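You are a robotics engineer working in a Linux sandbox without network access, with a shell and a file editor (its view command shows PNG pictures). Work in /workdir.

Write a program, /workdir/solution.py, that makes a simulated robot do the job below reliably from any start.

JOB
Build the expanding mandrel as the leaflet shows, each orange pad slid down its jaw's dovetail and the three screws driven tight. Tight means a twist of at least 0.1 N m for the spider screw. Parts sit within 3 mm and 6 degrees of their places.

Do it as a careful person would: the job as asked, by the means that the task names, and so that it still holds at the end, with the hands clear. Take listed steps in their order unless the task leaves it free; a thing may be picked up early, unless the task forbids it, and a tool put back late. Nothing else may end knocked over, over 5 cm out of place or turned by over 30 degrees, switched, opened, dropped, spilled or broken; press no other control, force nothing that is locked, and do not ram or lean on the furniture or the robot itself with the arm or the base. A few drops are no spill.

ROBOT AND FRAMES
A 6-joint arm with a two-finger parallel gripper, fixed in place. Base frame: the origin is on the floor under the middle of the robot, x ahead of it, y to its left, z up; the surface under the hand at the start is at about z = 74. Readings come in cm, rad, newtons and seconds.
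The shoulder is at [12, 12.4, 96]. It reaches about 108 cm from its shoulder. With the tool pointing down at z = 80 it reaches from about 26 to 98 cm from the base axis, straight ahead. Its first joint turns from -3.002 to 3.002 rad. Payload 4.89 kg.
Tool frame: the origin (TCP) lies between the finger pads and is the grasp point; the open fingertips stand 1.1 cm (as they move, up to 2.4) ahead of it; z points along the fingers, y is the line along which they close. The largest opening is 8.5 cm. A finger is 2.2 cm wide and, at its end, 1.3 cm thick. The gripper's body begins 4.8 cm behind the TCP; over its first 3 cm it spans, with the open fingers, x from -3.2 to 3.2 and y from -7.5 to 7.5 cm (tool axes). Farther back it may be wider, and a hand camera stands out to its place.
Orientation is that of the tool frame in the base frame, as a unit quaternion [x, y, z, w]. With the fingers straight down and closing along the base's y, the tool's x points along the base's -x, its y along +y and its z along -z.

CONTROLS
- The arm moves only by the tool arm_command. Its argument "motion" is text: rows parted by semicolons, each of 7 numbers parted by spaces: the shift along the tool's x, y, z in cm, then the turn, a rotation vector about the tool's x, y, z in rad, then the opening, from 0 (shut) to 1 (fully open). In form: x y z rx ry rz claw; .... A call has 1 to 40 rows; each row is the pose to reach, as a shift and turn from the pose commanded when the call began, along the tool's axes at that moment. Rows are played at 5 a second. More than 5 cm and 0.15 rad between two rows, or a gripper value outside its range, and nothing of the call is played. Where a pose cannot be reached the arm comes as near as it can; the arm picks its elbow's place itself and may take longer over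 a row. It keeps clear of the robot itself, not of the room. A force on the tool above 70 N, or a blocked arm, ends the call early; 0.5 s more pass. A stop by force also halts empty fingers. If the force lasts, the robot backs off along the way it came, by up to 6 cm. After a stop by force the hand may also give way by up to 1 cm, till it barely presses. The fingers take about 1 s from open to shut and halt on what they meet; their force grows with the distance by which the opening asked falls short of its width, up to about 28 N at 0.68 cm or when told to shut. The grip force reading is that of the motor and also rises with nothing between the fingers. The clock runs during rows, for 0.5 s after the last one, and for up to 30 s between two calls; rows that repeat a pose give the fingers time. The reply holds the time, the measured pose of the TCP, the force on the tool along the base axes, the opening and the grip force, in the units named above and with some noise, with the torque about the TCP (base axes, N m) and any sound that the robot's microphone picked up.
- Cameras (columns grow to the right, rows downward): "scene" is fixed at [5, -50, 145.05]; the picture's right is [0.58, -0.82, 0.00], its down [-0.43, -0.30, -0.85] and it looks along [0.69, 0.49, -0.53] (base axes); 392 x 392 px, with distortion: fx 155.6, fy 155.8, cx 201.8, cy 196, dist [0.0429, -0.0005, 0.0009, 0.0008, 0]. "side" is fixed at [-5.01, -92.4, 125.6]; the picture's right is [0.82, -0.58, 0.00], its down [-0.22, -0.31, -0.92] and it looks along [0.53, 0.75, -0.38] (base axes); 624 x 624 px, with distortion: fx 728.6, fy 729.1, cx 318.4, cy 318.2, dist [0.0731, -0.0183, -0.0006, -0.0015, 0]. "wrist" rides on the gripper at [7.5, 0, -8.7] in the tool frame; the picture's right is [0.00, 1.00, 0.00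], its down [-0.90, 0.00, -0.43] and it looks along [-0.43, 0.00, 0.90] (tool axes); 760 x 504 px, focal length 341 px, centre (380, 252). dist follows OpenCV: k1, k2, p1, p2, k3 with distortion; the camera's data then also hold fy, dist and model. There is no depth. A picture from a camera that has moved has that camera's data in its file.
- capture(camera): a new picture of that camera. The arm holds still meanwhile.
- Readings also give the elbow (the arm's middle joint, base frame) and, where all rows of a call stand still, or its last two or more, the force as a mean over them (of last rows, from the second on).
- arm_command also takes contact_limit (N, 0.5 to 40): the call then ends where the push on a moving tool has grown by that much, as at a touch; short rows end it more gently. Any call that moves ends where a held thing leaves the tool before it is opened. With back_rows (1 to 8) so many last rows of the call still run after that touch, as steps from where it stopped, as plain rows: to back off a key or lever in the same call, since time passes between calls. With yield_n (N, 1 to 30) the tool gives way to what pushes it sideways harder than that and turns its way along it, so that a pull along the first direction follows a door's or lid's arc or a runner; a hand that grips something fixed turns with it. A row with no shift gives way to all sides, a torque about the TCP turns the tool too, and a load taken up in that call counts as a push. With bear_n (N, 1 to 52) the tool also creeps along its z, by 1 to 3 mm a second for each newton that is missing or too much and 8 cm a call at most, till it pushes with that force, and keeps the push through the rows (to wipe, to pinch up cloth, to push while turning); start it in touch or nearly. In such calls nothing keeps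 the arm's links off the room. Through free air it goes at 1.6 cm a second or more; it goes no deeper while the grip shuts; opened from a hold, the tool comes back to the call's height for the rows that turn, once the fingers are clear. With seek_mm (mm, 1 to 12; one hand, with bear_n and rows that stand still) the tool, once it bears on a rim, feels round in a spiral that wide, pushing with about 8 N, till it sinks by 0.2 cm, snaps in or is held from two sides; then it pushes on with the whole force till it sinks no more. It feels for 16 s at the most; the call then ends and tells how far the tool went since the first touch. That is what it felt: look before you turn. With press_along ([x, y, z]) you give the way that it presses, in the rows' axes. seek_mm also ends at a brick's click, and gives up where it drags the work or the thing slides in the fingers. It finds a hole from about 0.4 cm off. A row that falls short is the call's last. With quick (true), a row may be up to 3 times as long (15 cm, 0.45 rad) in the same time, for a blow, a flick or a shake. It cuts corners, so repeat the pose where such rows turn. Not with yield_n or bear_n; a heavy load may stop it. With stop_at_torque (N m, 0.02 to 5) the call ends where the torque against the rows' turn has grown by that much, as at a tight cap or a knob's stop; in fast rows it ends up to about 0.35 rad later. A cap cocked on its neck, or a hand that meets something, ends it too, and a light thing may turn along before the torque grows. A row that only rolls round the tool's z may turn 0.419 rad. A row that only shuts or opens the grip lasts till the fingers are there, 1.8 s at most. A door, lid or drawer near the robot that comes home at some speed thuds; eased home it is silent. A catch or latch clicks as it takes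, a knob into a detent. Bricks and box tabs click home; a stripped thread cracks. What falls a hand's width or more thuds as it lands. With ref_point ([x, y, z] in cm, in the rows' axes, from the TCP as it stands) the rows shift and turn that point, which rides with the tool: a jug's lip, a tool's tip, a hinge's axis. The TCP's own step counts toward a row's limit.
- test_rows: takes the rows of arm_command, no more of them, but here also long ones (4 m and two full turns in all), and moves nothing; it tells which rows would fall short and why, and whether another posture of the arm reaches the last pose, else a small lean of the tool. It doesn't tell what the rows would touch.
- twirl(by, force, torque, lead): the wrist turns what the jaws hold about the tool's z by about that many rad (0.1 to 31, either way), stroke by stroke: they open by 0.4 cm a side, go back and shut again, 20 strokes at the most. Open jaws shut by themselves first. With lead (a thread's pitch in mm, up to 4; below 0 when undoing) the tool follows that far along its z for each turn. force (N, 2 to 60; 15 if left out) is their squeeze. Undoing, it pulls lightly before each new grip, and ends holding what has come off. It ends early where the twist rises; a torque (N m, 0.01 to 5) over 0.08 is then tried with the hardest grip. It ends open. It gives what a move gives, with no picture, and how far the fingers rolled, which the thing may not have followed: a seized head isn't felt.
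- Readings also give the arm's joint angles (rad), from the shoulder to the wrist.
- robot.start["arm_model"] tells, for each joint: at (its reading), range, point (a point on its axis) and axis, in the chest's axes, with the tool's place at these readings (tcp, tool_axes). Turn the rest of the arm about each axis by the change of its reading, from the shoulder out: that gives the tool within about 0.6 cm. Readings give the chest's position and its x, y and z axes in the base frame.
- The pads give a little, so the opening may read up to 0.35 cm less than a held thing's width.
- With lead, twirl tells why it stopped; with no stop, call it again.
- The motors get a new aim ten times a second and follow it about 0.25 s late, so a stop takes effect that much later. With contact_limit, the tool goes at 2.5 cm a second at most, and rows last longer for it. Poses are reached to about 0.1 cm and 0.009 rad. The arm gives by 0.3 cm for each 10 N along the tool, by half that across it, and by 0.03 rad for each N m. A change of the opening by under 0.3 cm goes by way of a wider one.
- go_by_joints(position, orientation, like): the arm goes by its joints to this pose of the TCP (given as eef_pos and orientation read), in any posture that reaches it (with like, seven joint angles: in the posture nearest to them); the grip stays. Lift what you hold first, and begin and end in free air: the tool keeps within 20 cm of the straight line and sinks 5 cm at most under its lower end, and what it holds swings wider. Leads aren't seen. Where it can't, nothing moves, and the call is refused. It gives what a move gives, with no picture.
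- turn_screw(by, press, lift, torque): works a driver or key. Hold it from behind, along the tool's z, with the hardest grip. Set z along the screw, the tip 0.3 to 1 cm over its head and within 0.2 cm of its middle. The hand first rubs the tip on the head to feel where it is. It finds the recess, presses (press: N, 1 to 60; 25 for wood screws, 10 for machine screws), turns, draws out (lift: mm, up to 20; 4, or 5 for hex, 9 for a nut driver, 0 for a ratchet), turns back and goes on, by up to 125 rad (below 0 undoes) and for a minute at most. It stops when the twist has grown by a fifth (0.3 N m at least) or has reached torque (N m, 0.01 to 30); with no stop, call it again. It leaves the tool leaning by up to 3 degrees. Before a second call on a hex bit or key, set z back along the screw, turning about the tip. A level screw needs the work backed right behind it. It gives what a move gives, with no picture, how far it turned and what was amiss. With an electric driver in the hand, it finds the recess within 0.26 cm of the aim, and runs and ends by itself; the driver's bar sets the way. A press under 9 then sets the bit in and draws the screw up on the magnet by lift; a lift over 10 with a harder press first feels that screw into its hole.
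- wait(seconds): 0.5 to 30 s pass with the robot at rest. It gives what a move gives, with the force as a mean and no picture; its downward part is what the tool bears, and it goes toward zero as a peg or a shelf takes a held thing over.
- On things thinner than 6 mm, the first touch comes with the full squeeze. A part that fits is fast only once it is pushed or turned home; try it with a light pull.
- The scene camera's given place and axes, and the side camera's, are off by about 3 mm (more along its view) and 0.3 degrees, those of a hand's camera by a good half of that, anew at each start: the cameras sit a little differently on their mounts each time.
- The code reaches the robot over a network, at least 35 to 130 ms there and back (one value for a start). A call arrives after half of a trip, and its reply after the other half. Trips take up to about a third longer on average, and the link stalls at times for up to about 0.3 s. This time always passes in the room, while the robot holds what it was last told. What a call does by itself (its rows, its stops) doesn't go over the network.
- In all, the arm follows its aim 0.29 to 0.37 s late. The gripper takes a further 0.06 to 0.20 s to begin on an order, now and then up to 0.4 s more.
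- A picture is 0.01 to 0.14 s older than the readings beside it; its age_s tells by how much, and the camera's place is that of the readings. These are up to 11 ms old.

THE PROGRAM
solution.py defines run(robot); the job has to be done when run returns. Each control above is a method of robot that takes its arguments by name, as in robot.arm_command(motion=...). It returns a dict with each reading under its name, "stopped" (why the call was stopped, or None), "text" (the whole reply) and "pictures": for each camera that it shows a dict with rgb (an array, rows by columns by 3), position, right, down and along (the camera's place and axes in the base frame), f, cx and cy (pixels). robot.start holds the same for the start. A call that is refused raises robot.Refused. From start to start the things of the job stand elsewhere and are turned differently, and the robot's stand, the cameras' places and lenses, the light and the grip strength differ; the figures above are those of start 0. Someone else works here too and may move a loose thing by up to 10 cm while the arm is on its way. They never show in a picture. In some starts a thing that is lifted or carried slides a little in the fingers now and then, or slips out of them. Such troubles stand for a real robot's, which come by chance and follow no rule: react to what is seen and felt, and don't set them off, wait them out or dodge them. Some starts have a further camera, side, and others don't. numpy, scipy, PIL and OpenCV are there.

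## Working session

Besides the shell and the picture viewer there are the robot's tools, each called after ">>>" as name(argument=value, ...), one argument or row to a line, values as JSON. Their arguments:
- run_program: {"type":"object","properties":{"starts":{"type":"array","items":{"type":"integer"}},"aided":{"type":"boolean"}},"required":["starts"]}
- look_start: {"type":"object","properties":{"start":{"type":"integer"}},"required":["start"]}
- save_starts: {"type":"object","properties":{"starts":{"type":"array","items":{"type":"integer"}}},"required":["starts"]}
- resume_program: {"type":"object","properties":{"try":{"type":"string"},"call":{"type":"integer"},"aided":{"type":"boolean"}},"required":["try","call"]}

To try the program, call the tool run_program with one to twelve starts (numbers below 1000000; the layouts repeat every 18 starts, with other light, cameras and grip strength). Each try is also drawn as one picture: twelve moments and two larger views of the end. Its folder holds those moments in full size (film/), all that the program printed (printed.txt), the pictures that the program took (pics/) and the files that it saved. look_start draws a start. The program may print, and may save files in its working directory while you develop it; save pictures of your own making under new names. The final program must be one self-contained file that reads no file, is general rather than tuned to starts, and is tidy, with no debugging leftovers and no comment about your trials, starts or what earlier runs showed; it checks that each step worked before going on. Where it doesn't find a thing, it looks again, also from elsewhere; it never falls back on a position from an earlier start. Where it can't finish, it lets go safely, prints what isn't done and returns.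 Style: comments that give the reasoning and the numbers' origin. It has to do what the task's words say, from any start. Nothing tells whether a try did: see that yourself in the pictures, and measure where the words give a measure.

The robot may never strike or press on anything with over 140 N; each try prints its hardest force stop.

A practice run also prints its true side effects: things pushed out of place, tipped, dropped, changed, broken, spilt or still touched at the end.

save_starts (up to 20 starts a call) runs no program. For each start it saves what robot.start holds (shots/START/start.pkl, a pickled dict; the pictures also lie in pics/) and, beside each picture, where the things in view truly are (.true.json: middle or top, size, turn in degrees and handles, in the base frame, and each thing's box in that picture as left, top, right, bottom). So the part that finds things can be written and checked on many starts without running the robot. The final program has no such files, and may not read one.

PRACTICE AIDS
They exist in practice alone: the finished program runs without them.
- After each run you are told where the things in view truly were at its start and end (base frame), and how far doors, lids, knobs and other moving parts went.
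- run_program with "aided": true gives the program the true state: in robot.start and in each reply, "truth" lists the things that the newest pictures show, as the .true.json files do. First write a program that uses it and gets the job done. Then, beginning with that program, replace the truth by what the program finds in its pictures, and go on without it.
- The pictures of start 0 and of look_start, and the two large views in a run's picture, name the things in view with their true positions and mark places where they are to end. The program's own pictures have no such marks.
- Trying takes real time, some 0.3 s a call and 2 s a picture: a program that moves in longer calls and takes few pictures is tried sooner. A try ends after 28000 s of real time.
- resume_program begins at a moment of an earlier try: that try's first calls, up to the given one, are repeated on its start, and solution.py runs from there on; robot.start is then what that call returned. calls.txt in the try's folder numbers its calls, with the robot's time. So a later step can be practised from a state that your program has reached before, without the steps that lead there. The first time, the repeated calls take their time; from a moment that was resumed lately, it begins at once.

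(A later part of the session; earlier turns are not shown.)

>>> run_program(
  starts=[1008,1009,1010,1011,1013,1015,1016,1018,1019,1022,1024,1025],
)

```text
start 1008: the program ran to its end; ended at 1125 s after 548 calls; force stops 0; side effects: none; picture: runs/036_start1008/film.png
truly, at the start (base frame, cm): mandrel jaw middle [62.1, -6.8, 76.1], turned 103.0 degrees; orange rubber pad middle [40.0, 8.4, 75.7], turned 31.0 degrees; mandrel jaw middle [40.7, -27.0, 76.1], turned 172.0 degrees; orange rubber pad middle [55.1, -2.5, 75.7], turned 75.0 degrees; mandrel jaw middle [50.9, -51.8, 76.1], turned -58.0 degrees; orange rubber pad middle [39.7, 26.4, 75.7], turned 118.0 degrees; mandrel jaw middle [38.5, -6.4, 76.1], turned 158.0 degrees; orange rubber pad middle [50.5, 3.5, 75.7], turned -75.0 degrees; mandrel jaw middle [58.8, -41.4, 76.1], turned 122.0 degrees; orange rubber pad middle [46.7, 9.6, 75.7], turned -1.0 degrees; mandrel jaw middle [49.0, -42.9, 76.1], turned 83.0 degrees; orange rubber pad middle [56.7, 10.5, 75.7], turned -132.0 degrees; green return spring middle [46.7, -1.3, 74.9], turned 112.0 degrees; white spreader cone middle [68.8, 1.8, 76.0], turned 140.0 degrees; blue retaining spider middle [53.9, 24.3, 74.9], turned 46.0 degrees; spider screw middle [41.1, 1.1, 74.9], turned -79.0 degrees
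truly, at the end (base frame, cm): mandrel jaw middle [48.9, -9.0, 78.7], turned 90.0 degrees; orange rubber pad middle [41.0, -19.8, 79.1], turned -150.0 degrees; mandrel jaw middle [43.2, -18.6, 78.7], turned -150.0 degrees; orange rubber pad middle [48.9, -6.4, 79.1], turned 90.0 degrees; mandrel jaw middle [48.8, -21.7, 78.7], turned -90.0 degrees; orange rubber pad middle [41.1, -10.9, 79.1], turned 149.0 degrees; mandrel jaw middle [43.3, -12.1, 78.7], turned 149.0 degrees; orange rubber pad middle [56.6, -11.0, 79.1], turned 29.0 degrees; mandrel jaw middle [54.4, -12.2, 78.7], turned 29.0 degrees; orange rubber pad middle [56.7, -19.9, 79.1], turned -30.0 degrees; mandrel jaw middle [54.5, -18.6, 78.7], turned -30.0 degrees; orange rubber pad middle [48.8, -24.1, 79.1], turned -90.0 degrees; green return spring middle [48.9, -15.5, 77.5], turned 62.0 degrees; white spreader cone middle [48.8, -15.3, 80.4], turned 110.0 degrees; blue retaining spider middle [49.7, -16.9, 83.4], turned 30.0 degrees; spider screw middle [52.4, -9.3, 82.6], turned -162.0 degrees
The mandrel is built, its screws tight.

start 1009: the program ran to its end; ended at 3802 s after 1446 calls; force stops 0; side effects: none; picture: runs/036_start1009/film.png
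truly, at the start (base frame, cm): mandrel jaw middle [73.1, 17.1, 76.1], turned -112.0 degrees; orange rubber pad middle [47.5, 18.0, 75.7], turned -43.0 degrees; mandrel jaw middle [81.4, 22.7, 76.1], turned -133.0 degrees; orange rubber pad middle [38.0, 29.5, 75.7], turned 158.0 degrees; mandrel jaw middle [92.3, -9.0, 76.1], turned 126.0 degrees; orange rubber pad middle [40.0, 41.6, 75.7], turned -107.0 degrees; mandrel jaw middle [70.7, 4.0, 76.1], turned -53.0 degrees; orange rubber pad middle [41.4, 52.7, 75.7], turned -149.0 degrees; mandrel jaw middle [80.5, -0.1, 76.1], turned -158.0 degrees; orange rubber pad middle [64.4, 39.9, 75.7], turned -5.0 degrees; mandrel jaw middle [56.6, 5.3, 76.1], turned -23.0 degrees; orange rubber pad middle [27.0, 45.0, 75.7], turned 49.0 degrees; green return spring middle [47.5, 29.5, 74.9], turned -77.0 degrees; white spreader cone middle [51.3, 41.7, 76.0], turned -55.0 degrees; blue retaining spider middle [57.5, 60.7, 74.9], turned 89.0 degrees; spider screw middle [75.8, -4.3, 74.9], turned 88.0 degrees
truly, at the end (base frame, cm): mandrel jaw middle [65.0, 14.2, 78.7], turned -45.0 degrees; orange rubber pad middle [51.7, 16.4, 79.1], turned -165.0 degrees; mandrel jaw middle [66.6, 20.4, 78.7], turned 15.0 degrees; orange rubber pad middle [54.1, 24.9, 79.1], turned 135.0 degrees; mandrel jaw middle [62.0, 24.9, 78.7], turned 75.0 degrees; orange rubber pad middle [58.0, 10.1, 79.1], turned -105.0 degrees; mandrel jaw middle [54.1, 17.1, 78.7], turned -165.0 degrees; orange rubber pad middle [62.7, 27.4, 79.1], turned 75.0 degrees; mandrel jaw middle [55.9, 23.2, 78.7], turned 135.0 degrees; orange rubber pad middle [66.8, 12.4, 79.1], turned -46.0 degrees; mandrel jaw middle [58.7, 12.5, 78.7], turned -105.0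 degrees; orange rubber pad middle [69.1, 21.0, 79.1], turned 15.0 degrees; green return spring middle [60.4, 18.7, 77.5], turned -96.0 degrees; white spreader cone middle [60.5, 18.7, 80.4], turned -72.0 degrees; blue retaining spider middle [62.0, 18.3, 83.4], turned 75.0 degrees; spider screw middle [68.6, 14.9, 77.0], turned -16.0 degrees
Stopped: a screw is not to be found
Not done: 1 screw(s) not fitted, 1 screw(s) not tight

start 1010: the program ran to its end; ended at 1181 s after 538 calls; force stops 0; side effects: none; picture: runs/036_start1010/film.png
truly, at the start (base frame, cm): mandrel jaw middle [62.5, 21.8, 76.1], turned 105.0 degrees; orange rubber pad middle [33.5, 54.4, 75.7], turned -152.0 degrees; mandrel jaw middle [89.1, 20.4, 76.1], turned 167.0 degrees; orange rubber pad middle [40.3, 45.1, 75.7], turned -142.0 degrees; mandrel jaw middle [80.1, 21.2, 76.1], turned 153.0 degrees; orange rubber pad middle [51.6, 51.0, 75.7], turned -18.0 degrees; mandrel jaw middle [80.7, 27.9, 76.1], turned 37.0 degrees; orange rubber pad middle [56.4, 62.7, 75.7], turned -98.0 degrees; mandrel jaw middle [82.3, 14.1, 76.1], turned -75.0 degrees; orange rubber pad middle [53.7, 28.8, 75.7], turned -88.0 degrees; mandrel jaw middle [103.2, 14.9, 76.1], turned -144.0 degrees; orange rubber pad middle [46.6, 55.4, 75.7], turned 170.0 degrees; green return spring middle [69.2, 49.9, 74.9], turned -40.0 degrees; white spreader cone middle [60.9, 47.4, 76.0], turned -179.0 degrees; blue retaining spider middle [56.5, 79.1, 74.9], turned -164.0 degrees; spider screw middle [70.2, 67.3, 74.9], turned -165.0 degrees
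truly, at the end (base frame, cm): mandrel jaw middle [59.2, 32.0, 78.7], turned -165.0 degrees; orange rubber pad middle [74.2, 36.0, 79.1], turned 15.0 degrees; mandrel jaw middle [70.0, 29.2, 78.7], turned -45.0 degrees; orange rubber pad middle [56.9, 31.4, 79.1], turned -165.0 degrees; mandrel jaw middle [63.8, 27.4, 78.7], turned -105.0 degrees; orange rubber pad middle [67.8, 42.1, 79.1], turned 75.0 degrees; mandrel jaw middle [71.7, 35.4, 78.7], turned 15.0 degrees; orange rubber pad middle [63.2, 25.0, 79.1], turned -105.0 degrees; mandrel jaw middle [67.1, 39.8, 78.7], turned 74.0 degrees; orange rubber pad middle [71.8, 27.4, 79.1], turned -45.0 degrees; mandrel jaw middle [60.9, 38.3, 78.7], turned 134.0 degrees; orange rubber pad middle [59.2, 40.1, 79.1], turned 134.0 degrees; green return spring middle [65.4, 33.6, 77.5], turned -51.0 degrees; white spreader cone middle [65.5, 33.7, 80.4], turned 167.0 degrees; blue retaining spider middle [64.9, 35.5, 83.4], turned -165.0 degrees; spider screw middle [60.5, 28.7, 82.6], turned 112.0 degrees
The mandrel is built, its screws tight.

start 1011: the program ran to its end; ended at 1235 s after 540 calls; force stops 0; side effects: none; picture: runs/036_start1011/film.png
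truly, at the start (base frame, cm): mandrel jaw middle [87.4, 2.2, 76.1], turned 161.0 degrees; orange rubber pad middle [60.8, 41.0, 75.7], turned -12.0 degrees; mandrel jaw middle [70.8, 12.2, 76.1], turned -171.0 degrees; orange rubber pad middle [40.8, 38.5, 75.7], turned 172.0 degrees; mandrel jaw middle [72.5, 27.2, 76.1], turned -176.0 degrees; orange rubber pad middle [47.2, 31.3, 75.7], turned -156.0 degrees; mandrel jaw middle [62.9, 11.7, 76.1], turned 123.0 degrees; orange rubber pad middle [49.6, 38.9, 75.7], turned -42.0 degrees; mandrel jaw middle [56.9, 14.9, 76.1], turned 109.0 degrees; orange rubber pad middle [45.4, 52.6, 75.7], turned 14.0 degrees; mandrel jaw middle [83.3, 12.1, 76.1], turned -40.0 degrees; orange rubber pad middle [55.3, 41.4, 75.7], turned -169.0 degrees; green return spring middle [56.5, 66.0, 74.9], turned 146.0 degrees; white spreader cone middle [59.4, 52.8, 76.0], turned -44.0 degrees; blue retaining spider middle [33.5, 58.3, 74.9], turned 172.0 degrees; spider screw middle [49.9, 26.0, 74.9], turned 52.0 degrees
truly, at the end (base frame, cm): mandrel jaw middle [62.1, 34.9, 78.7], turned 75.0 degrees; orange rubber pad middle [66.8, 22.3, 79.1], turned -45.0 degrees; mandrel jaw middle [66.7, 30.3, 78.7], turned 15.0 degrees; orange rubber pad middle [62.8, 37.4, 79.1], turned 74.0 degrees; mandrel jaw middle [54.2, 27.0, 78.7], turned -165.0 degrees; orange rubber pad middle [51.8, 26.3, 79.1], turned -165.0 degrees; mandrel jaw middle [58.8, 22.4, 78.7], turned -105.0 degrees; orange rubber pad middle [54.0, 35.0, 79.1], turned 135.0 degrees; mandrel jaw middle [55.8, 33.2, 78.7], turned 136.0 degrees; orange rubber pad middle [69.1, 30.9, 79.1], turned 15.0 degrees; mandrel jaw middle [64.9, 24.1, 78.7], turned -45.0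 degrees; orange rubber pad middle [58.1, 19.9, 79.1], turned -105.0 degrees; green return spring middle [60.4, 28.7, 77.5], turned 107.0 degrees; white spreader cone middle [60.5, 28.7, 80.4], turned -57.0 degrees; blue retaining spider middle [59.9, 30.4, 83.4], turned -165.0 degrees; spider screw middle [55.5, 23.7, 82.6], turned -31.0 degrees
The mandrel is built, its screws tight.

start 1013: the program ran to its end; ended at 1946 s after 811 calls; force stops 0; side effects: none; picture: runs/036_start1013/film.png
truly, at the start (base frame, cm): mandrel jaw middle [93.7, 18.5, 76.1], turned 109.0 degrees; orange rubber pad middle [31.8, 47.6, 75.7], turned -177.0 degrees; mandrel jaw middle [74.1, 31.7, 76.1], turned -157.0 degrees; orange rubber pad middle [45.6, 42.1, 75.7], turned 28.0 degrees; mandrel jaw middle [64.2, 13.5, 76.1], turned -43.0 degrees; orange rubber pad middle [25.7, 63.5, 75.7], turned -74.0 degrees; mandrel jaw middle [94.3, 6.9, 76.1], turned -158.0 degrees; orange rubber pad middle [60.3, 20.8, 75.7], turned 23.0 degrees; mandrel jaw middle [80.3, -2.3, 76.1], turned 108.0 degrees; orange rubber pad middle [46.7, 35.1, 75.7], turned -78.0 degrees; mandrel jaw middle [83.8, 14.7, 76.1], turned -26.0 degrees; orange rubber pad middle [55.2, 69.0, 75.7], turned -41.0 degrees; green return spring middle [70.8, 16.6, 74.9], turned -142.0 degrees; white spreader cone middle [56.3, 55.3, 76.0], turned -23.0 degrees; blue retaining spider middle [41.4, 75.2, 74.9], turned 95.0 degrees; spider screw middle [36.3, 51.7, 74.9], turned -60.0 degrees
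truly, at the end (base frame, cm): mandrel jaw middle [55.9, 38.3, 78.7], turned 135.0 degrees; orange rubber pad middle [62.8, 42.3, 79.1], turned 75.0 degrees; mandrel jaw middle [65.0, 29.1, 78.7], turned -45.0 degrees; orange rubber pad middle [54.2, 40.1, 79.1], turned 135.0 degrees; mandrel jaw middle [58.8, 27.5, 78.7], turned -105.0 degrees; orange rubber pad middle [58.2, 25.1, 79.1], turned -105.0 degrees; mandrel jaw middle [66.6, 35.4, 78.7], turned 16.0 degrees; orange rubber pad middle [69.0, 36.1, 79.1], turned 15.0 degrees; mandrel jaw middle [62.1, 39.9, 78.7], turned 75.0 degrees; orange rubber pad middle [51.7, 31.5, 79.1], turned -165.0 degrees; mandrel jaw middle [54.2, 32.1, 78.7], turned -165.0 degrees; orange rubber pad middle [66.8, 27.3, 79.1], turned -45.0 degrees; green return spring middle [60.5, 33.7, 77.5], turned -127.0 degrees; white spreader cone middle [60.4, 33.7, 80.4], turned -41.0 degrees; blue retaining spider middle [62.1, 33.2, 83.4], turned 74.0 degrees; spider screw middle [67.2, 31.9, 82.6], turned -149.0 degrees
The mandrel is built, its screws tight.

start 1015: the program ran to its end; ended at 1965 s after 754 calls; force stops 0; side effects: none; picture: runs/036_start1015/film.png
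truly, at the start (base frame, cm): mandrel jaw middle [99.2, 3.1, 76.1], turned -99.0 degrees; orange rubber pad middle [67.4, 5.7, 75.7], turned -25.0 degrees; mandrel jaw middle [100.4, -5.5, 76.1], turned -26.0 degrees; orange rubber pad middle [54.0, 25.9, 75.7], turned -71.0 degrees; mandrel jaw middle [82.3, -5.9, 76.1], turned 72.0 degrees; orange rubber pad middle [52.5, 33.2, 75.7], turned 53.0 degrees; mandrel jaw middle [95.9, 22.8, 76.1], turned -75.0 degrees; orange rubber pad middle [53.7, 20.3, 75.7], turned 1.0 degrees; mandrel jaw middle [84.9, 20.9, 76.1], turned 180.0 degrees; orange rubber pad middle [34.9, 43.7, 75.7], turned -27.0 degrees; mandrel jaw middle [76.7, 2.7, 76.1], turned 115.0 degrees; orange rubber pad middle [55.1, 47.9, 75.7], turned -9.0 degrees; green return spring middle [44.9, 34.1, 74.9], turned -28.0 degrees; white spreader cone middle [72.7, 44.2, 76.0], turned 1.0 degrees; blue retaining spider middle [43.9, 56.5, 74.9], turned -98.0 degrees; spider screw middle [76.2, 28.2, 74.4], turned -74.0 degrees
truly, at the end (base frame, cm): mandrel jaw middle [75.0, 14.2, 78.7], turned -44.0 degrees; orange rubber pad middle [76.8, 12.5, 79.1], turned -45.0 degrees; mandrel jaw middle [76.7, 20.4, 78.7], turned 15.0 degrees; orange rubber pad middle [61.8, 16.4, 79.1], turned -166.0 degrees; mandrel jaw middle [72.1, 25.0, 78.7], turned 75.0 degrees; orange rubber pad middle [72.6, 27.3, 79.1], turned 75.0 degrees; mandrel jaw middle [68.7, 12.4, 78.7], turned -105.0 degrees; orange rubber pad middle [64.0, 25.1, 79.1], turned 135.0 degrees; mandrel jaw middle [64.2, 17.1, 78.7], turned -165.0 degrees; orange rubber pad middle [68.0, 9.9, 79.1], turned -105.0 degrees; mandrel jaw middle [65.8, 23.2, 78.7], turned 135.0 degrees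; orange rubber pad middle [79.1, 21.1, 79.1], turned 16.0 degrees; green return spring middle [70.4, 18.6, 77.5], turned -41.0 degrees; white spreader cone middle [70.4, 18.7, 80.4], turned -15.0 degrees; blue retaining spider middle [70.0, 20.4, 83.4], turned -167.0 degrees; spider screw middle [76.2, 28.2, 74.4], turned -74.0 degrees
Stopped: a spider is not to be found
Not done: 1 spider(s) not fitted, 3 screw(s) not fitted, 3 screw(s) not tight

start 1016: the program ran to its end; ended at 1096 s after 568 calls; force stops 0; side effects: none; picture: runs/036_start1016/film.png
truly, at the start (base frame, cm): mandrel jaw middle [74.6, 4.2, 76.1], turned -82.0 degrees; orange rubber pad middle [55.1, 18.0, 75.7], turned -104.0 degrees; mandrel jaw middle [81.9, 0.2, 76.1], turned 32.0 degrees; orange rubber pad middle [36.8, 50.1, 75.7], turned 25.0 degrees; mandrel jaw middle [92.8, 11.2, 76.1], turned -130.0 degrees; orange rubber pad middle [45.0, 36.3, 75.7], turned -107.0 degrees; mandrel jaw middle [73.9, 26.8, 76.1], turned 146.0 degrees; orange rubber pad middle [35.8, 36.7, 75.7], turned -19.0 degrees; mandrel jaw middle [68.0, 13.9, 76.1], turned 14.0 degrees; orange rubber pad middle [44.7, 45.1, 75.7], turned 42.0 degrees; mandrel jaw middle [61.2, 12.9, 76.1], turned -75.0 degrees; orange rubber pad middle [33.8, 60.8, 75.7], turned 6.0 degrees; green return spring middle [74.4, 15.3, 74.9], turned -16.0 degrees; white spreader cone middle [56.5, 48.3, 76.0], turned -35.0 degrees; blue retaining spider middle [51.6, 65.7, 74.9], turned -96.0 degrees; spider screw middle [65.3, 42.8, 74.9], turned -99.0 degrees
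truly, at the end (base frame, cm): mandrel jaw middle [65.0, 24.1, 78.7], turned -45.0 degrees; orange rubber pad middle [58.3, 20.1, 79.1], turned -105.0 degrees; mandrel jaw middle [66.7, 30.4, 78.7], turned 15.0 degrees; orange rubber pad middle [69.1, 31.0, 79.1], turned 16.0 degrees; mandrel jaw middle [54.3, 27.0, 78.7], turned -165.0 degrees; orange rubber pad middle [54.0, 35.1, 79.1], turned 136.0 degrees; mandrel jaw middle [55.8, 33.3, 78.7], turned 136.0 degrees; orange rubber pad middle [51.9, 26.3, 79.1], turned -165.0 degrees; mandrel jaw middle [62.1, 35.0, 78.7], turned 75.0 degrees; orange rubber pad middle [62.8, 37.4, 79.1], turned 74.0 degrees; mandrel jaw middle [58.8, 22.5, 78.7], turned -105.0 degrees; orange rubber pad middle [66.7, 22.3, 79.1], turned -46.0 degrees; green return spring middle [60.4, 28.7, 77.5], turned 6.0 degrees; white spreader cone middle [60.5, 28.7, 80.4], turned -49.0 degrees; blue retaining spider middle [59.2, 27.4, 83.4], turned -45.0 degrees; spider screw middle [58.6, 35.5, 82.6], turned 178.0 degrees
The mandrel is built, its screws tight.

start 1018: the program ran to its end; ended at 2449 s after 873 calls; force stops 0; side effects: none; picture: runs/036_start1018/film.png
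truly, at the start (base frame, cm): mandrel jaw middle [34.6, -64.8, 76.1], turned 118.0 degrees; orange rubber pad middle [32.2, -24.2, 75.7], turned 156.0 degrees; mandrel jaw middle [37.3, -56.8, 76.1], turned 82.0 degrees; orange rubber pad middle [40.4, -5.0, 75.7], turned -79.0 degrees; mandrel jaw middle [65.6, -54.5, 76.1], turned -152.0 degrees; orange rubber pad middle [46.5, 1.2, 75.7], turned -81.0 degrees; mandrel jaw middle [51.1, -40.7, 76.1], turned 171.0 degrees; orange rubber pad middle [50.0, -20.2, 75.7], turned 43.0 degrees; mandrel jaw middle [42.6, -47.5, 76.1], turned 177.0 degrees; orange rubber pad middle [34.1, -12.8, 75.7], turned 120.0 degrees; mandrel jaw middle [46.3, -63.2, 76.1], turned -157.0 degrees; orange rubber pad middle [55.9, -22.7, 75.7], turned -46.0 degrees; green return spring middle [61.3, -5.3, 74.9], turned 134.0 degrees; white spreader cone middle [53.8, -11.0, 76.0], turned -90.0 degrees; blue retaining spider middle [67.0, 8.4, 74.9], turned 130.0 degrees; spider screw middle [60.9, -40.5, 74.9], turned 168.0 degrees
truly, at the end (base frame, cm): mandrel jaw middle [47.4, -32.7, 78.7], turned -30.0 degrees; orange rubber pad middle [34.0, -24.9, 79.1], turned 150.0 degrees; mandrel jaw middle [41.8, -23.2, 78.7], turned 89.0 degrees; orange rubber pad middle [33.9, -34.0, 79.1], turned -150.0 degrees; mandrel jaw middle [47.3, -26.3, 78.7], turned 31.0 degrees; orange rubber pad middle [41.8, -38.3, 79.1], turned -90.0 degrees; mandrel jaw middle [41.8, -35.8, 78.7], turned -90.0 degrees; orange rubber pad middle [49.4, -25.0, 79.1], turned 30.0 degrees; mandrel jaw middle [36.2, -32.7, 78.7], turned -150.0 degrees; orange rubber pad middle [41.8, -20.7, 79.1], turned 90.0 degrees; mandrel jaw middle [36.2, -26.2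, 78.7], turned 150.0 degrees; orange rubber pad middle [49.6, -33.9, 79.1], turned -30.0 degrees; green return spring middle [41.8, -29.5, 77.5], turned 104.0 degrees; white spreader cone middle [41.8, -29.6, 80.4], turned -119.0 degrees; blue retaining spider middle [42.8, -31.0, 83.4], turned 34.0 degrees; spider screw middle [60.9, -40.5, 74.9], turned 168.0 degrees
Stopped: a spider is not to be found
Not done: 1 spider(s) not fitted, 3 screw(s) not fitted, 3 screw(s) not tight

start 1019: the program ran to its end; ended at 1171 s after 547 calls; force stops 0; side effects: none; picture: runs/036_start1019/film.png
truly, at the start (base frame, cm): mandrel jaw middle [85.6, 15.4, 76.1], turned 0.0 degrees; orange rubber pad middle [51.4, 35.7, 75.7], turned -176.0 degrees; mandrel jaw middle [75.4, 15.6, 76.1], turned 154.0 degrees; orange rubber pad middle [59.6, 48.9, 75.7], turned 58.0 degrees; mandrel jaw middle [93.6, 11.6, 76.1], turned -95.0 degrees; orange rubber pad middle [47.3, 41.9, 75.7], turned 36.0 degrees; mandrel jaw middle [83.5, 22.2, 76.1], turned 123.0 degrees; orange rubber pad middle [48.5, 53.4, 75.7], turned -107.0 degrees; mandrel jaw middle [80.8, 32.1, 76.1], turned 121.0 degrees; orange rubber pad middle [33.8, 48.6, 75.7], turned 68.0 degrees; mandrel jaw middle [81.9, 8.6, 76.1], turned -53.0 degrees; orange rubber pad middle [39.0, 43.0, 75.7], turned -122.0 degrees; green return spring middle [50.4, 63.1, 74.9], turned -128.0 degrees; white spreader cone middle [65.9, 64.6, 76.0], turned 20.0 degrees; blue retaining spider middle [39.0, 66.9, 74.9], turned -72.0 degrees; spider screw middle [66.9, 22.3, 74.9], turned 116.0 degrees
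truly, at the end (base frame, cm): mandrel jaw middle [70.0, 29.2, 78.7], turned -45.0 degrees; orange rubber pad middle [56.7, 31.4, 79.1], turned -165.0 degrees; mandrel jaw middle [60.9, 38.3, 78.7], turned 135.0 degrees; orange rubber pad middle [67.8, 42.3, 79.1], turned 75.0 degrees; mandrel jaw middle [59.1, 32.1, 78.7], turned -165.0 degrees; orange rubber pad middle [59.2, 40.1, 79.1], turned 135.0 degrees; mandrel jaw middle [71.7, 35.4, 78.7], turned 15.0 degrees; orange rubber pad middle [63.1, 25.1, 79.1], turned -105.0 degrees; mandrel jaw middle [67.1, 40.0, 78.7], turned 75.0 degrees; orange rubber pad middle [74.1, 36.1, 79.1], turned 16.0 degrees; mandrel jaw middle [63.7, 27.5, 78.7], turned -105.0 degrees; orange rubber pad middle [71.8, 27.4, 79.1], turned -45.0 degrees; green return spring middle [65.5, 33.8, 77.5], turned -161.0 degrees; white spreader cone middle [65.4, 33.8, 80.4], turned 2.0 degrees; blue retaining spider middle [65.0, 35.5, 83.4], turned -165.0 degrees; spider screw middle [60.5, 28.8, 82.6], turned 72.0 degrees
The mandrel is built, its screws tight.

start 1022: the program ran to its end; ended at 3110 s after 1058 calls; force stops 0; side effects: none; picture: runs/036_start1022/film.png
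truly, at the start (base frame, cm): mandrel jaw middle [47.0, 72.2, 76.1], turned -115.0 degrees; orange rubber pad middle [11.1, 70.0, 75.7], turned 132.0 degrees; mandrel jaw middle [48.7, 94.0, 76.1], turned -98.0 degrees; orange rubber pad middle [2.4, 69.2, 75.7], turned -101.0 degrees; mandrel jaw middle [43.9, 77.8, 76.1], turned 17.0 degrees; orange rubber pad middle [-2.6, 63.9, 75.7], turned -66.0 degrees; mandrel jaw middle [18.4, 78.1, 76.1], turned -128.0 degrees; orange rubber pad middle [-11.4, 68.6, 75.7], turned -11.0 degrees; mandrel jaw middle [54.9, 68.2, 76.1], turned -71.0 degrees; orange rubber pad middle [15.2, 66.3, 75.7], turned 62.0 degrees; mandrel jaw middle [61.5, 59.9, 76.1], turned 168.0 degrees; orange rubber pad middle [-6.3, 73.3, 75.7], turned -91.0 degrees; green return spring middle [18.2, 57.1, 74.9], turned -52.0 degrees; white spreader cone middle [12.8, 85.6, 76.0], turned -19.0 degrees; blue retaining spider middle [-11.7, 93.0, 74.9], turned -29.0 degrees; spider screw middle [-4.3, 83.1, 74.9], turned -132.0 degrees
truly, at the end (base frame, cm): mandrel jaw middle [32.8, 75.6, 78.7], turned 60.0 degrees; orange rubber pad middle [25.1, 77.8, 79.1], turned 120.0 degrees; mandrel jaw middle [26.3, 75.6, 78.7], turned 120.0 degrees; orange rubber pad middle [25.1, 62.4, 79.1], turned -120.0 degrees; mandrel jaw middle [36.0, 70.1, 78.7], turned -1.0 degrees; orange rubber pad middle [34.0, 62.3, 79.1], turned -60.0 degrees; mandrel jaw middle [23.0, 70.1, 78.7], turned 180.0 degrees; orange rubber pad middle [34.1, 77.8, 79.1], turned 60.0 degrees; mandrel jaw middle [32.8, 64.5, 78.7], turned -60.0 degrees; orange rubber pad middle [20.4, 70.1, 79.1], turned 179.0 degrees; mandrel jaw middle [26.3, 64.5, 78.7], turned -120.0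 degrees; orange rubber pad middle [38.4, 70.0, 79.1], turned -1.0 degrees; green return spring middle [29.6, 70.0, 77.5], turned -52.0 degrees; white spreader cone middle [29.5, 70.1, 80.4], turned -19.0 degrees; blue retaining spider middle [27.9, 70.9, 83.4], turned -120.0 degrees; spider screw middle [23.4, 73.6, 83.2], turned -130.0 degrees
Stopped: a screw would not go into its place
Not done: 1 screw(s) not fitted, 3 screw(s) not tight, the driver is not in its block

start 1024: the program ran to its end; ended at 1154 s after 571 calls; force stops 0; side effects: none; picture: runs/036_start1024/film.png
truly, at the start (base frame, cm): mandrel jaw middle [80.1, 12.6, 76.1], turned 30.0 degrees; orange rubber pad middle [68.9, 31.6, 75.7], turned 103.0 degrees; mandrel jaw middle [78.2, -2.4, 76.1], turned 111.0 degrees; orange rubber pad middle [56.2, 34.0, 75.7], turned 44.0 degrees; mandrel jaw middle [101.6, -1.6, 76.1], turned -107.0 degrees; orange rubber pad middle [39.2, 29.9, 75.7], turned -27.0 degrees; mandrel jaw middle [82.7, -15.0, 76.1], turned -123.0 degrees; orange rubber pad middle [62.3, 27.5, 75.7], turned 120.0 degrees; mandrel jaw middle [66.1, -0.9, 76.1], turned 96.0 degrees; orange rubber pad middle [55.4, 44.2, 75.7], turned 77.0 degrees; mandrel jaw middle [88.4, -1.1, 76.1], turned 79.0 degrees; orange rubber pad middle [52.9, 9.8, 75.7], turned -176.0 degrees; green return spring middle [47.8, 25.7, 74.9], turned -135.0 degrees; white spreader cone middle [67.9, 42.9, 76.0], turned -171.0 degrees; blue retaining spider middle [41.8, 48.2, 74.9], turned 180.0 degrees; spider screw middle [61.8, 2.7, 74.9], turned 34.0 degrees
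truly, at the end (base frame, cm): mandrel jaw middle [71.7, 15.4, 78.7], turned 14.0 degrees; orange rubber pad middle [67.6, 22.3, 79.1], turned 76.0 degrees; mandrel jaw middle [63.7, 7.4, 78.7], turned -105.0 degrees; orange rubber pad middle [74.1, 16.0, 79.1], turned 15.0 degrees; mandrel jaw middle [59.2, 12.1, 78.7], turned -165.0 degrees; orange rubber pad middle [63.0, 5.0, 79.1], turned -106.0 degrees; mandrel jaw middle [69.9, 9.1, 78.7], turned -45.0 degrees; orange rubber pad middle [59.0, 20.0, 79.1], turned 135.0 degrees; mandrel jaw middle [60.8, 18.2, 78.7], turned 135.0 degrees; orange rubber pad middle [71.7, 7.3, 79.1], turned -45.0 degrees; mandrel jaw middle [67.1, 19.9, 78.7], turned 76.0 degrees; orange rubber pad middle [56.8, 11.5, 79.1], turned -165.0 degrees; green return spring middle [65.4, 13.8, 77.5], turned -146.0 degrees; white spreader cone middle [65.4, 13.7, 80.4], turned 173.0 degrees; blue retaining spider middle [65.0, 15.4, 83.4], turned -165.0 degrees; spider screw middle [60.5, 8.7, 82.6], turned -17.0 degrees
The mandrel is built, its screws tight.

start 1025: the program ran to its end; ended at 1139 s after 515 calls; force stops 0; side effects: none; picture: runs/036_start1025/film.png
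truly, at the start (base frame, cm): mandrel jaw middle [88.0, 3.5, 76.1], turned -163.0 degrees; orange rubber pad middle [55.2, 24.3, 75.7], turned -152.0 degrees; mandrel jaw middle [72.2, -1.5, 76.1], turned -100.0 degrees; orange rubber pad middle [38.4, 33.6, 75.7], turned 175.0 degrees; mandrel jaw middle [91.1, -18.6, 76.1], turned -113.0 degrees; orange rubber pad middle [68.5, 27.3, 75.7], turned -117.0 degrees; mandrel jaw middle [65.3, 3.0, 76.1], turned -28.0 degrees; orange rubber pad middle [56.9, 31.2, 75.7], turned -71.0 degrees; mandrel jaw middle [81.5, -10.1, 76.1], turned -49.0 degrees; orange rubber pad middle [45.7, 27.0, 75.7], turned 115.0 degrees; mandrel jaw middle [86.8, 10.6, 76.1], turned -16.0 degrees; orange rubber pad middle [37.3, 41.1, 75.7], turned -136.0 degrees; green return spring middle [74.4, 25.3, 74.9], turned -104.0 degrees; white spreader cone middle [71.9, 37.4, 76.0], turned 82.0 degrees; blue retaining spider middle [54.8, 52.7, 74.9], turned -56.0 degrees; spider screw middle [90.2, -8.4, 74.9], turned -80.0 degrees
truly, at the end (base frame, cm): mandrel jaw middle [75.0, 9.1, 78.7], turned -45.0 degrees; orange rubber pad middle [61.7, 11.3, 79.1], turned -165.0 degrees; mandrel jaw middle [68.7, 7.5, 78.7], turned -105.0 degrees; orange rubber pad middle [68.0, 5.1, 79.1], turned -105.0 degrees; mandrel jaw middle [65.8, 18.3, 78.7], turned 135.0 degrees; orange rubber pad middle [72.6, 22.4, 79.1], turned 75.0 degrees; mandrel jaw middle [72.0, 20.0, 78.7], turned 75.0 degrees; orange rubber pad middle [64.0, 20.0, 79.1], turned 135.0 degrees; mandrel jaw middle [64.2, 12.0, 78.7], turned -165.0 degrees; orange rubber pad middle [79.0, 16.1, 79.1], turned 15.0 degrees; mandrel jaw middle [76.6, 15.4, 78.7], turned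 15.0 degrees; orange rubber pad middle [76.8, 7.3, 79.1], turned -45.0 degrees; green return spring middle [70.3, 13.7, 77.5], turned -117.0 degrees; white spreader cone middle [70.4, 13.7, 80.4], turned 66.0 degrees; blue retaining spider middle [69.2, 12.4, 83.4], turned -45.0 degrees; spider screw middle [68.6, 20.5, 82.6], turned -130.0 degrees
The mandrel is built, its screws tight.
```

```bash
cd /workdir/runs; ls 036_start1015 | head; ls 036_start1015/pics | wc -l; ls 036_start1015/pics | head -5; sed -n '400,410p' 036_start1015/calls.txt | cut -c1-220; cat 036_start1015/pics/$(ls 036_start1015/pics | grep json | tail -1) | head -c 600
```

```text
calls.txt
film
film.png
pics
printed.txt
solution.py
426
000_scene.json
000_scene.png
000_side.json
000_side.png
000_wrist.json
400 906.1 s arm_command
401 907.9 s arm_command
402 910.1 s arm_command
403 911.7 s arm_command
404 913.1 s arm_command
405 914.5 s arm_command
406 915.9 s arm_command
407 917.2 s arm_command
408 919.8 s arm_command
409 925.4 s arm_command
410 926.6 s arm_command
{"position": [68.71, 54.9, 97.74], "right": [-0.4941, 0.8694, -0.0011], "down": [0.6045, 0.3445, 0.7182], "along": [0.6248, 0.3543, -0.6958], "f": 340.7, "cx": 380.0, "cy": 252.0, "age_s": 0.026}
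```

```bash
cd /workdir; cat src/40_arm.py; sed -n 118,206p src/10_shapes.py
```

```text
# ---------------------------------------------------------------------------------------------
# The arm
# ---------------------------------------------------------------------------------------------

# Link lengths, as robot.start['arm_model'] gives them.
UPPER_ARM, FOREARM, SIDESTEP, WRIST_LINK, TOOL_LENGTH = 42.5, 39.22, 13.33, 10.0, 24.2
TOUCH = 3.0  # a push that is well over the sensor's noise and doesn't shift a part in the fingers


class Stopped(Exception):
    """A move through free air has ended early."""


class Arm:
    """Kinematics and moves. Rows count from the commanded pose, so that is kept as `aim`."""

    def __init__(self, robot):
        self.robot, model = robot, robot.start['arm_model']
        self.shoulder = np.add(robot.start['chest position'], model['point'][0])
        self.limits = np.delete(model['range'], 2, axis=0) + (0.06, -0.06)  # entry 2 is no joint
        self._read(robot.start)
        self.aim, self.opening = self.tool, FULLY_OPEN

    def _read(self, reply):
        self.reply, self.gap = reply, reply['finger_gap']
        self.tool = pose(reply['eef_pos'], Rotation.from_quat(reply['orientation']).as_matrix())

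    def posture(self, tool):
        """The six joint angles for a pose and points along the links; None if out of reach."""
        x, z = tool[:3, 0], tool[:3, 2]
        wrist = tool[:3, 3] - TOOL_LENGTH * z - self.shoulder
        swing = np.arctan2(wrist[1], wrist[0]) - np.arcsin(min(1, SIDESTEP / np.hypot(*wrist[:2])))
        out, side = turn(swing * UP).T[:2]
        link = unit(np.cross(z, side))
        end = wrist - WRIST_LINK * link - SIDESTEP * side
        span = np.linalg.norm(end)
        nearest = min(wrist @ out, (wrist + TOOL_LENGTH * z) @ out)
        if span < 17 or nearest < 24 or abs(swing) > 2.3:  # the arm would meet itself
            return None
        if span > UPPER_ARM + FOREARM - 0.3 or abs(z @ side) > 0.97:  # elbow or wrist are straight
            return None
        bend = np.arccos((span ** 2 - UPPER_ARM ** 2 - FOREARM ** 2) / (2 * UPPER_ARM * FOREARM))
        lean = np.arctan2(end @ out, end[2]) - np.arcsin(FOREARM * np.sin(bend) / span)
        angles = np.array([swing, lean, bend, lean + bend + np.arctan2(link[2], link @ out),
                           np.arccos(z @ side), np.arctan2(np.cross(x, link) @ z, -link @ x)])
        if ((angles < self.limits[:, 0]) | (angles > self.limits[:, 1])).any():
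            return None
        elbow = UPPER_ARM * (np.sin(lean) * out + np.cos(lean) * UP)
        heel = end + 4 * unit(end - elbow)  # the forearm's housing reaches past its last joint
        joints = self.shoulder + [elbow, heel, end + SIDESTEP * side, wrist, wrist + 6 * z]
        share = np.linspace(0, 1, 8)[:, None, None]
        return angles, (joints[:-1] + share * np.diff(joints, axis=0)).reshape(-1, 3)

    def stance(self, tool):
        """Bearing and radius about the first joint, height, yaw and pitch of a pose."""
        x, y = tool[:2, 3] - self.shoulder[:2]
        return np.array([np.arctan2(y, x), np.hypot(x, y), tool[2, 3], *tool_angles(tool)])

    def tool_at(self, bearing, radius, height, yaw, pitch):
        x, y = self.shoulder[:2] + radius * np.array([np.cos(bearing), np.sin(bearing)])
        return pose((x, y, height), tool_axes(yaw, pitch))

    def sweep(self, start, goal, step):
        """Poses from one to the other, the way round that the last joint's range allows."""
        a, b = self.stance(start), self.stance(goal)
        rolls = [wrap(s[0] + np.pi - s[3] - np.arcsin(SIDESTEP / s[1])) for s in (a, b)]
        change = b - a
        needed = change[0] - rolls[1] + rolls[0]
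        change[3] = needed + wrap(change[3] - needed)
        length = np.linalg.norm(change[:3] * (max(a[1], b[1]), 1, 1))
        count = int(max(length / step, np.hypot(*change[3:]) * 31 / step)) + 1  # 4.3 cm: 0.14 rad
        return [self.tool_at(*(a + change * k / count)) for k in range(1, count)] + [goal]

    def _rows(self, poses):
        steps = [inverse(self.aim) @ frame for frame in poses]
        return '; '.join(' '.join(f'{value:.6f}' for value in (
            *step[:3, 3], *turn_vector(step[:3, :3]), self.opening / FULLY_OPEN)) for step in steps)

    def play(self, poses, **options):
        """One call through these poses. True if it ran to its end."""
        start = self.aim
        self._read(self.robot.arm_command(motion=self._rows(poses), **options))
        stopped = self.reply['stopped'] or ''
        if "row's line" in stopped:  # at a touch, the aim stays on the line that it was following
            way = unit(poses[-1][:3, 3] - start[:3, 3])
            self.aim = shifted(start, way * (way @ (self.tool[:3, 3] - start[:3, 3])))
        elif stopped or 'out of reach' in self.reply['text']:
            self.aim = self.tool
            if 'blocked' in stopped:
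                raise Stopped(stopped)
        else:
            self.aim = poses[-1]
            return True
        return False

    def travel(self, corners):
        """Through free air, with a rest of 0.4 s at each corner, or the arm's lag would cut it."""
        poses = [frame for start, corner in zip([self.aim] + corners, corners)
                 for frame in self.sweep(start, corner, 4.3) + [corner] * 2][:-1]
        while poses:
            # A call has up to 40 rows, and its turns must stay short of half a turn.
            count = next((k for k, frame in enumerate(poses[:40])
                          if angle_between(self.aim, frame) > 2.8), 40)
            if not self.play(poses[:count]):
                raise Stopped(self.reply['stopped'] or 'out of reach')
            del poses[:count]

    def slide(self, goal, step, force=None):
        """A short straight move, ended by a push of `force`. True if it got there."""
        while True:
            way = goal[:3, 3] - self.aim[:3, 3]
            count = int(np.linalg.norm(way) / step) + 1
            poses = [shifted(goal, way * (k / count - 1)) for k in range(1, min(count, 39) + 1)]
            if not self.play(poses + poses[-1:], **({'contact_limit': force} if force else {})):
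                return False
            if count <= 39:
                return True

    def rise(self, height):
        return self.slide(shifted(self.aim, max(height, 0) * UP), 0.8)

    def come_down(self, goal, tolerance=0.05, point=(0, 0, 0)):
        """Straight down onto a pose from above it. False if something is touched on the way.

        Friction leaves the arm up to 0.3 cm off after a long move but under 0.1 cm after a short
        one, so the error of a point that rides with the tool is steered out in short steps.
        """
        def is_true():
            return np.linalg.norm((apply(self.tool, point) - apply(goal, point))[:2]) < tolerance

        top = self.aim[2, 3] - goal[2, 3]
        heights = [h for h in (top - 0.4, top - 0.8) if h > 0.7] + [0.4] * int(top > 0.5)
        for index, height in enumerate(heights + [0, 0.2, 0, 0.2, 0]):
            if index and height and is_true():
                continue
            if index:
                error = turn_vector(self.tool[:3, :3] @ self.aim[:3, :3].T)
                axes = turn(0.5 * error) @ self.aim[:3, :3]
                spot = 0.3 * apply(self.aim, point) + 0.7 * apply(self.tool, point)
                self.aim = pose(spot - axes @ point, axes)
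            drop = self.aim[2, 3] - goal[2, 3] - height
            if not self.slide(shifted(goal, height * UP), 0.35 if drop > 1 else 0.15, TOUCH):
                return False
            if height == 0 and is_true():
                break
        return True

    def grip(self, opening):
        """Set the fingers, and return the gap at which they come to rest."""
        self.opening = float(np.clip(opening, 0, FULLY_OPEN))
        self.play([self.aim] * 4)
        return self.gap

    def drive(self, tip, force, torque):
        """Push down along a vertical through `tip` for 7 s. True if the twist has ended it.

        The stop is armed against the rows' turn, so they creep clockwise by 1 mrad each.
        """
        down = -self.aim[2, :3]
        rows = '; '.join(' '.join(f'{value:.6f}' for value in (0, 0, 0, *(0.001 * k * down), 0))
                         for k in range(1, 37))
        self._read(self.robot.arm_command(
            motion=rows, bear_n=force, stop_at_torque=torque, press_along=down.tolist(),
            ref_point=apply(inverse(self.tool), tip).tolist()))
        self.aim = self.tool
        return bool(self.reply['stopped'])



# Heights over the table and radii of the mandrel's base. Its x axis points at a post.
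PLATE, RIM, POST, SPINDLE = 2.6, 3.27, 8.48, 10.7
PLATE_RADIUS, POST_RADIUS = 9.97, 7.0
JAW_RADIUS = 6.43  # a jaw's middle has play from 6.29 to 6.57 in its pocket
LEDGE = 0.8  # the step on a jaw on which its pad comes to rest
LUG = 0.8  # height of the lugs by which the base and the driver's block are bolted down
EYE = 0.6  # thickness of the spider's arms
HOLDER = 6.9  # height of the driver's block
CHUCK, BIT_TO_TOP = 12.0, 22.1  # from the bit's tip to where the driver's body begins and ends


def _pad_solids():
    arc = [(np.sqrt(100 - y * y) - 9, y) for y in np.linspace(-2.1, 2.1, 7)]
    back = prism(arc + [(-0.3, 2.1), (-0.3, -2.1)], 0, 3.4)
    lip = prism([(-1, 0.51), (-1, 2.1), (-0.3, 2.1), (-0.3, 0.91)], 0, 3.4)
    return [back, lip, lip * (1, -1, 1)]


def _jaw_solids():
    body = np.array([(x, y, z) for x, z in ((-2.6, 0), (-1.64, 4.2), (1.36, 4.2), (1.36, 0))
                     for y in (-1.18, 1.18)])
    rail = np.array([(x, s * y, z) for s in (-1, 1) for x, y, z in (
        (1.36, 0.35, LEDGE), (2.05, 0.75, LEDGE), (1.36, 0.35, 3.5), (2.05, 0.75, 3.5),
        (1.36, 0.15, 4.1), (1.85, 0.45, 4.1))])
    return [body, box(1.36, 2.6, -1.18, 1.18, 0, LEDGE), rail]


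# The plate stands 1.4 cm off the bench, so low things can reach under its edge.
_PLATE, _UNDER_PLATE = cylinder(PLATE_RADIUS, 1.4, PLATE, sides=60), cylinder(9.3, 0, 1.4)

SHAPES = {
    'plate': Shape([_PLATE], vague=[_UNDER_PLATE], shiny=True, spin=0),
    'base': Shape(
        [_PLATE] + around(cylinder(0.67, PLATE, POST, POST_RADIUS), 3),
        marks=around(circle(0.38, POST, POST_RADIUS), 3) + [circle(0.46, SPINDLE)],
        vague=[_UNDER_PLATE, cylinder(0.68, PLATE, SPINDLE, sides=10),
               box(-1.4, 1.4, -12.5, 12.5, 0, LUG), box(-0.6, 0.6, -11.9, 11.9, 0, 1.05)]
        + around(box(3.4, 9.75, -1.55, 1.55, PLATE, RIM), 6, np.pi / 6), shiny=True),  # pockets
    'holder': Shape([box(-3.5, 3.5, -5.25, 5.25, 0, HOLDER)], marks=[circle(0.45, HOLDER)],
                    vague=[box(-1.4, 1.4, -7.75, 7.75, 0, LUG)], colour='wood', spin=np.pi),
    'driver': Shape(
        [prism([(s * x, t * y) for x, y in ((2.2, 1.7), (1.9, 2.05)) for s in (-1, 1)
                for t in (-1, 1)], CHUCK, BIT_TO_TOP - 0.15)],
        vague=[box(-3.2, 2.1, -0.6, 0.6, 9.6, 11.2), cylinder(1.3, 8.5, CHUCK, sides=8),
               cylinder(0.35, 0, 8.5, sides=6)],  # bar, chuck and bit
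        colour='yellow', downs=(-UP, EX)),  # lying on -x would push the bar's red end in
    'leaflet': Shape([np.array([(x, y, z) for x, z in ((0, 0), (15, 27), (17, 27), (17, 0))
                                for y in (-21, 21)], float)]),
    'wall': Shape([box(18, 24, -70, 70, 0, 90)]),  # in the leaflet's frame: the bench's back
    'strip': Shape([box(-6.5, 6.5, -1.5, 1.5, 0, 1)], spin=np.pi),
    'spring': Shape([cylinder(1.22, 0, 1.8)], colour='green', spin=0, downs=(-UP, EX)),
    'jaw': Shape(_jaw_solids(), shiny=True, downs=(-UP, EY, -EY, -EX, (1, 0, 0.2), UP)),
    'pad': Shape(_pad_solids(), colour='orange', downs=(-UP, -EX, EX, EY)),
    'cone': Shape([np.vstack([circle(4.05, 0, sides=36), circle(4.5, 2.24, sides=36)]),
                   cylinder(1.8, 2.24, 4.0)], marks=[circle(0.75, 4.0)], shiny=True, spin=0),
    'spider': Shape(
        [cylinder(1.7, 0, 1.8)] + around(box(1, 6.6, -0.77, 0.77, 0, EYE), 3)
        + around(cylinder(0.95, 0, EYE, POST_RADIUS), 3),
        marks=[circle(0.76, 1.8)], colour='blue', spin=2 * np.pi / 3),
    'screw': Shape([np.vstack([cylinder(0.53, 1.4, 1.7), circle(0.42, 1.8)]),
                    cylinder(0.28, 0, 1.4)], spin=0, downs=(-UP, (1, 0, -0.2))),
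}

FULLY_OPEN = 8.5
GAPS = (0, 1.1, 2.4, 3.4, 4.2, 6, 7.3, FULLY_OPEN)


def tip_depth(gap):
    """How far the fingertips stand ahead of the TCP; the fingers swing back as they open."""
    return np.interp(gap, GAPS, (2.38, 2.43, 2.4, 2.31, 2.22, 1.87, 1.53, 1.1))


@lru_cache(maxsize=None)
def hand_shape(gap):
    """The gripper at an opening, in the tool frame."""
    half, tip = gap / 2, tip_depth(gap)
    link = np.interp(gap, GAPS, (-0.25, -0.44, -0.75, -1.05, -1.35, -2.1, -2.8, -3.5))
    finger = [box(-1.1, 1.1, half, half + 0.65, tip - 0.6, tip),
              box(-1.1, 1.1, half, half + 1.3, tip - 3.8, tip - 0.6),
              box(-1.3, 1.3, half + 0.3, half + 3.2, -5, tip - 3.3),
              box(-1.95, 1.95, half, half + 1.6, -5, tip - 3.75),
              box(-0.5, 0.5, half + 2.4, half + 3.95, -5, link)]
    body = [box(-1, 1, -7.5, 7.5, -9.5, -4.8), box(-0.7, 0.7, 5.9, 7.5, -4.8, -3.5),
            box(-0.7, 0.7, -7.5, -5.9, -4.8, -3.5), box(-3.2, 3.2, -3.8, 3.8, -10, -4.8),
            cylinder(4, -20, -10, sides=8), box(-5.5, -3, -1.8, 1.8, -12, -8.4),
            box(3, 10, -2.3, 2.3, -13, -8.4)]  # the last is the camera
    return Shape(finger + [solid * (1, -1, 1) for solid in finger] + body)
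```

```bash
cd /workdir/tmp; cat > c1.py <<'EOF'
import json,glob,sys,numpy as np,cv2,re
def caps(run):
    """(pic number, time, json) of wrist captures"""
    calls=[l.split() for l in open(f'/workdir/runs/{run}/calls.txt') if l[0].isdigit()]
    T=[(int(c[0]),float(c[1])) for c in calls if c[3]=='capture']
    F=sorted(glob.glob(f'/workdir/runs/{run}/pics/*_wrist.json'))[1:]
    return calls,T,F
if __name__=='__main__':
    run=sys.argv[1]; calls,T,F=caps(run); print(len(calls),len(T),len(F),set(c[3] for c in calls))
    print([f.split('/')[-1][:3] for f in F][:20], T[:12])
EOF
python3 c1.py 036_start1015; ls ../runs/036_start1015/pics | sed 's/.*_//' | sort | uniq -c; ls ../runs/036_start1015/film; head -3 ../runs/036_start1015/calls.txt
```

```text
754 210 210 {'arm_command', 'capture'}
['004', '006', '010', '012', '016', '019', '021', '024', '026', '029', '031', '035', '038', '041', '043', '046', '048', '051', '054', '056'] [(3, 8.7), (5, 11.8), (8, 18.2), (10, 21.2), (13, 27.1), (15, 30.0), (17, 33.3), (19, 36.3), (21, 39.1), (23, 43.1), (25, 47.0), (28, 56.4)]
      1 scene.json
      1 scene.png
      1 side.json
      1 side.png
    211 wrist.json
    211 wrist.png
00_0s.png
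01_43s.png
02_140s.png
03_204s.png
04_330s.png
05_454s.png
06_701s.png
07_962s.png
08_1190s.png
09_1394s.png
10_1729s.png
11_1965s.png
1 4.2 s arm_command
2 8.4 s arm_command
3 8.7 s capture
```

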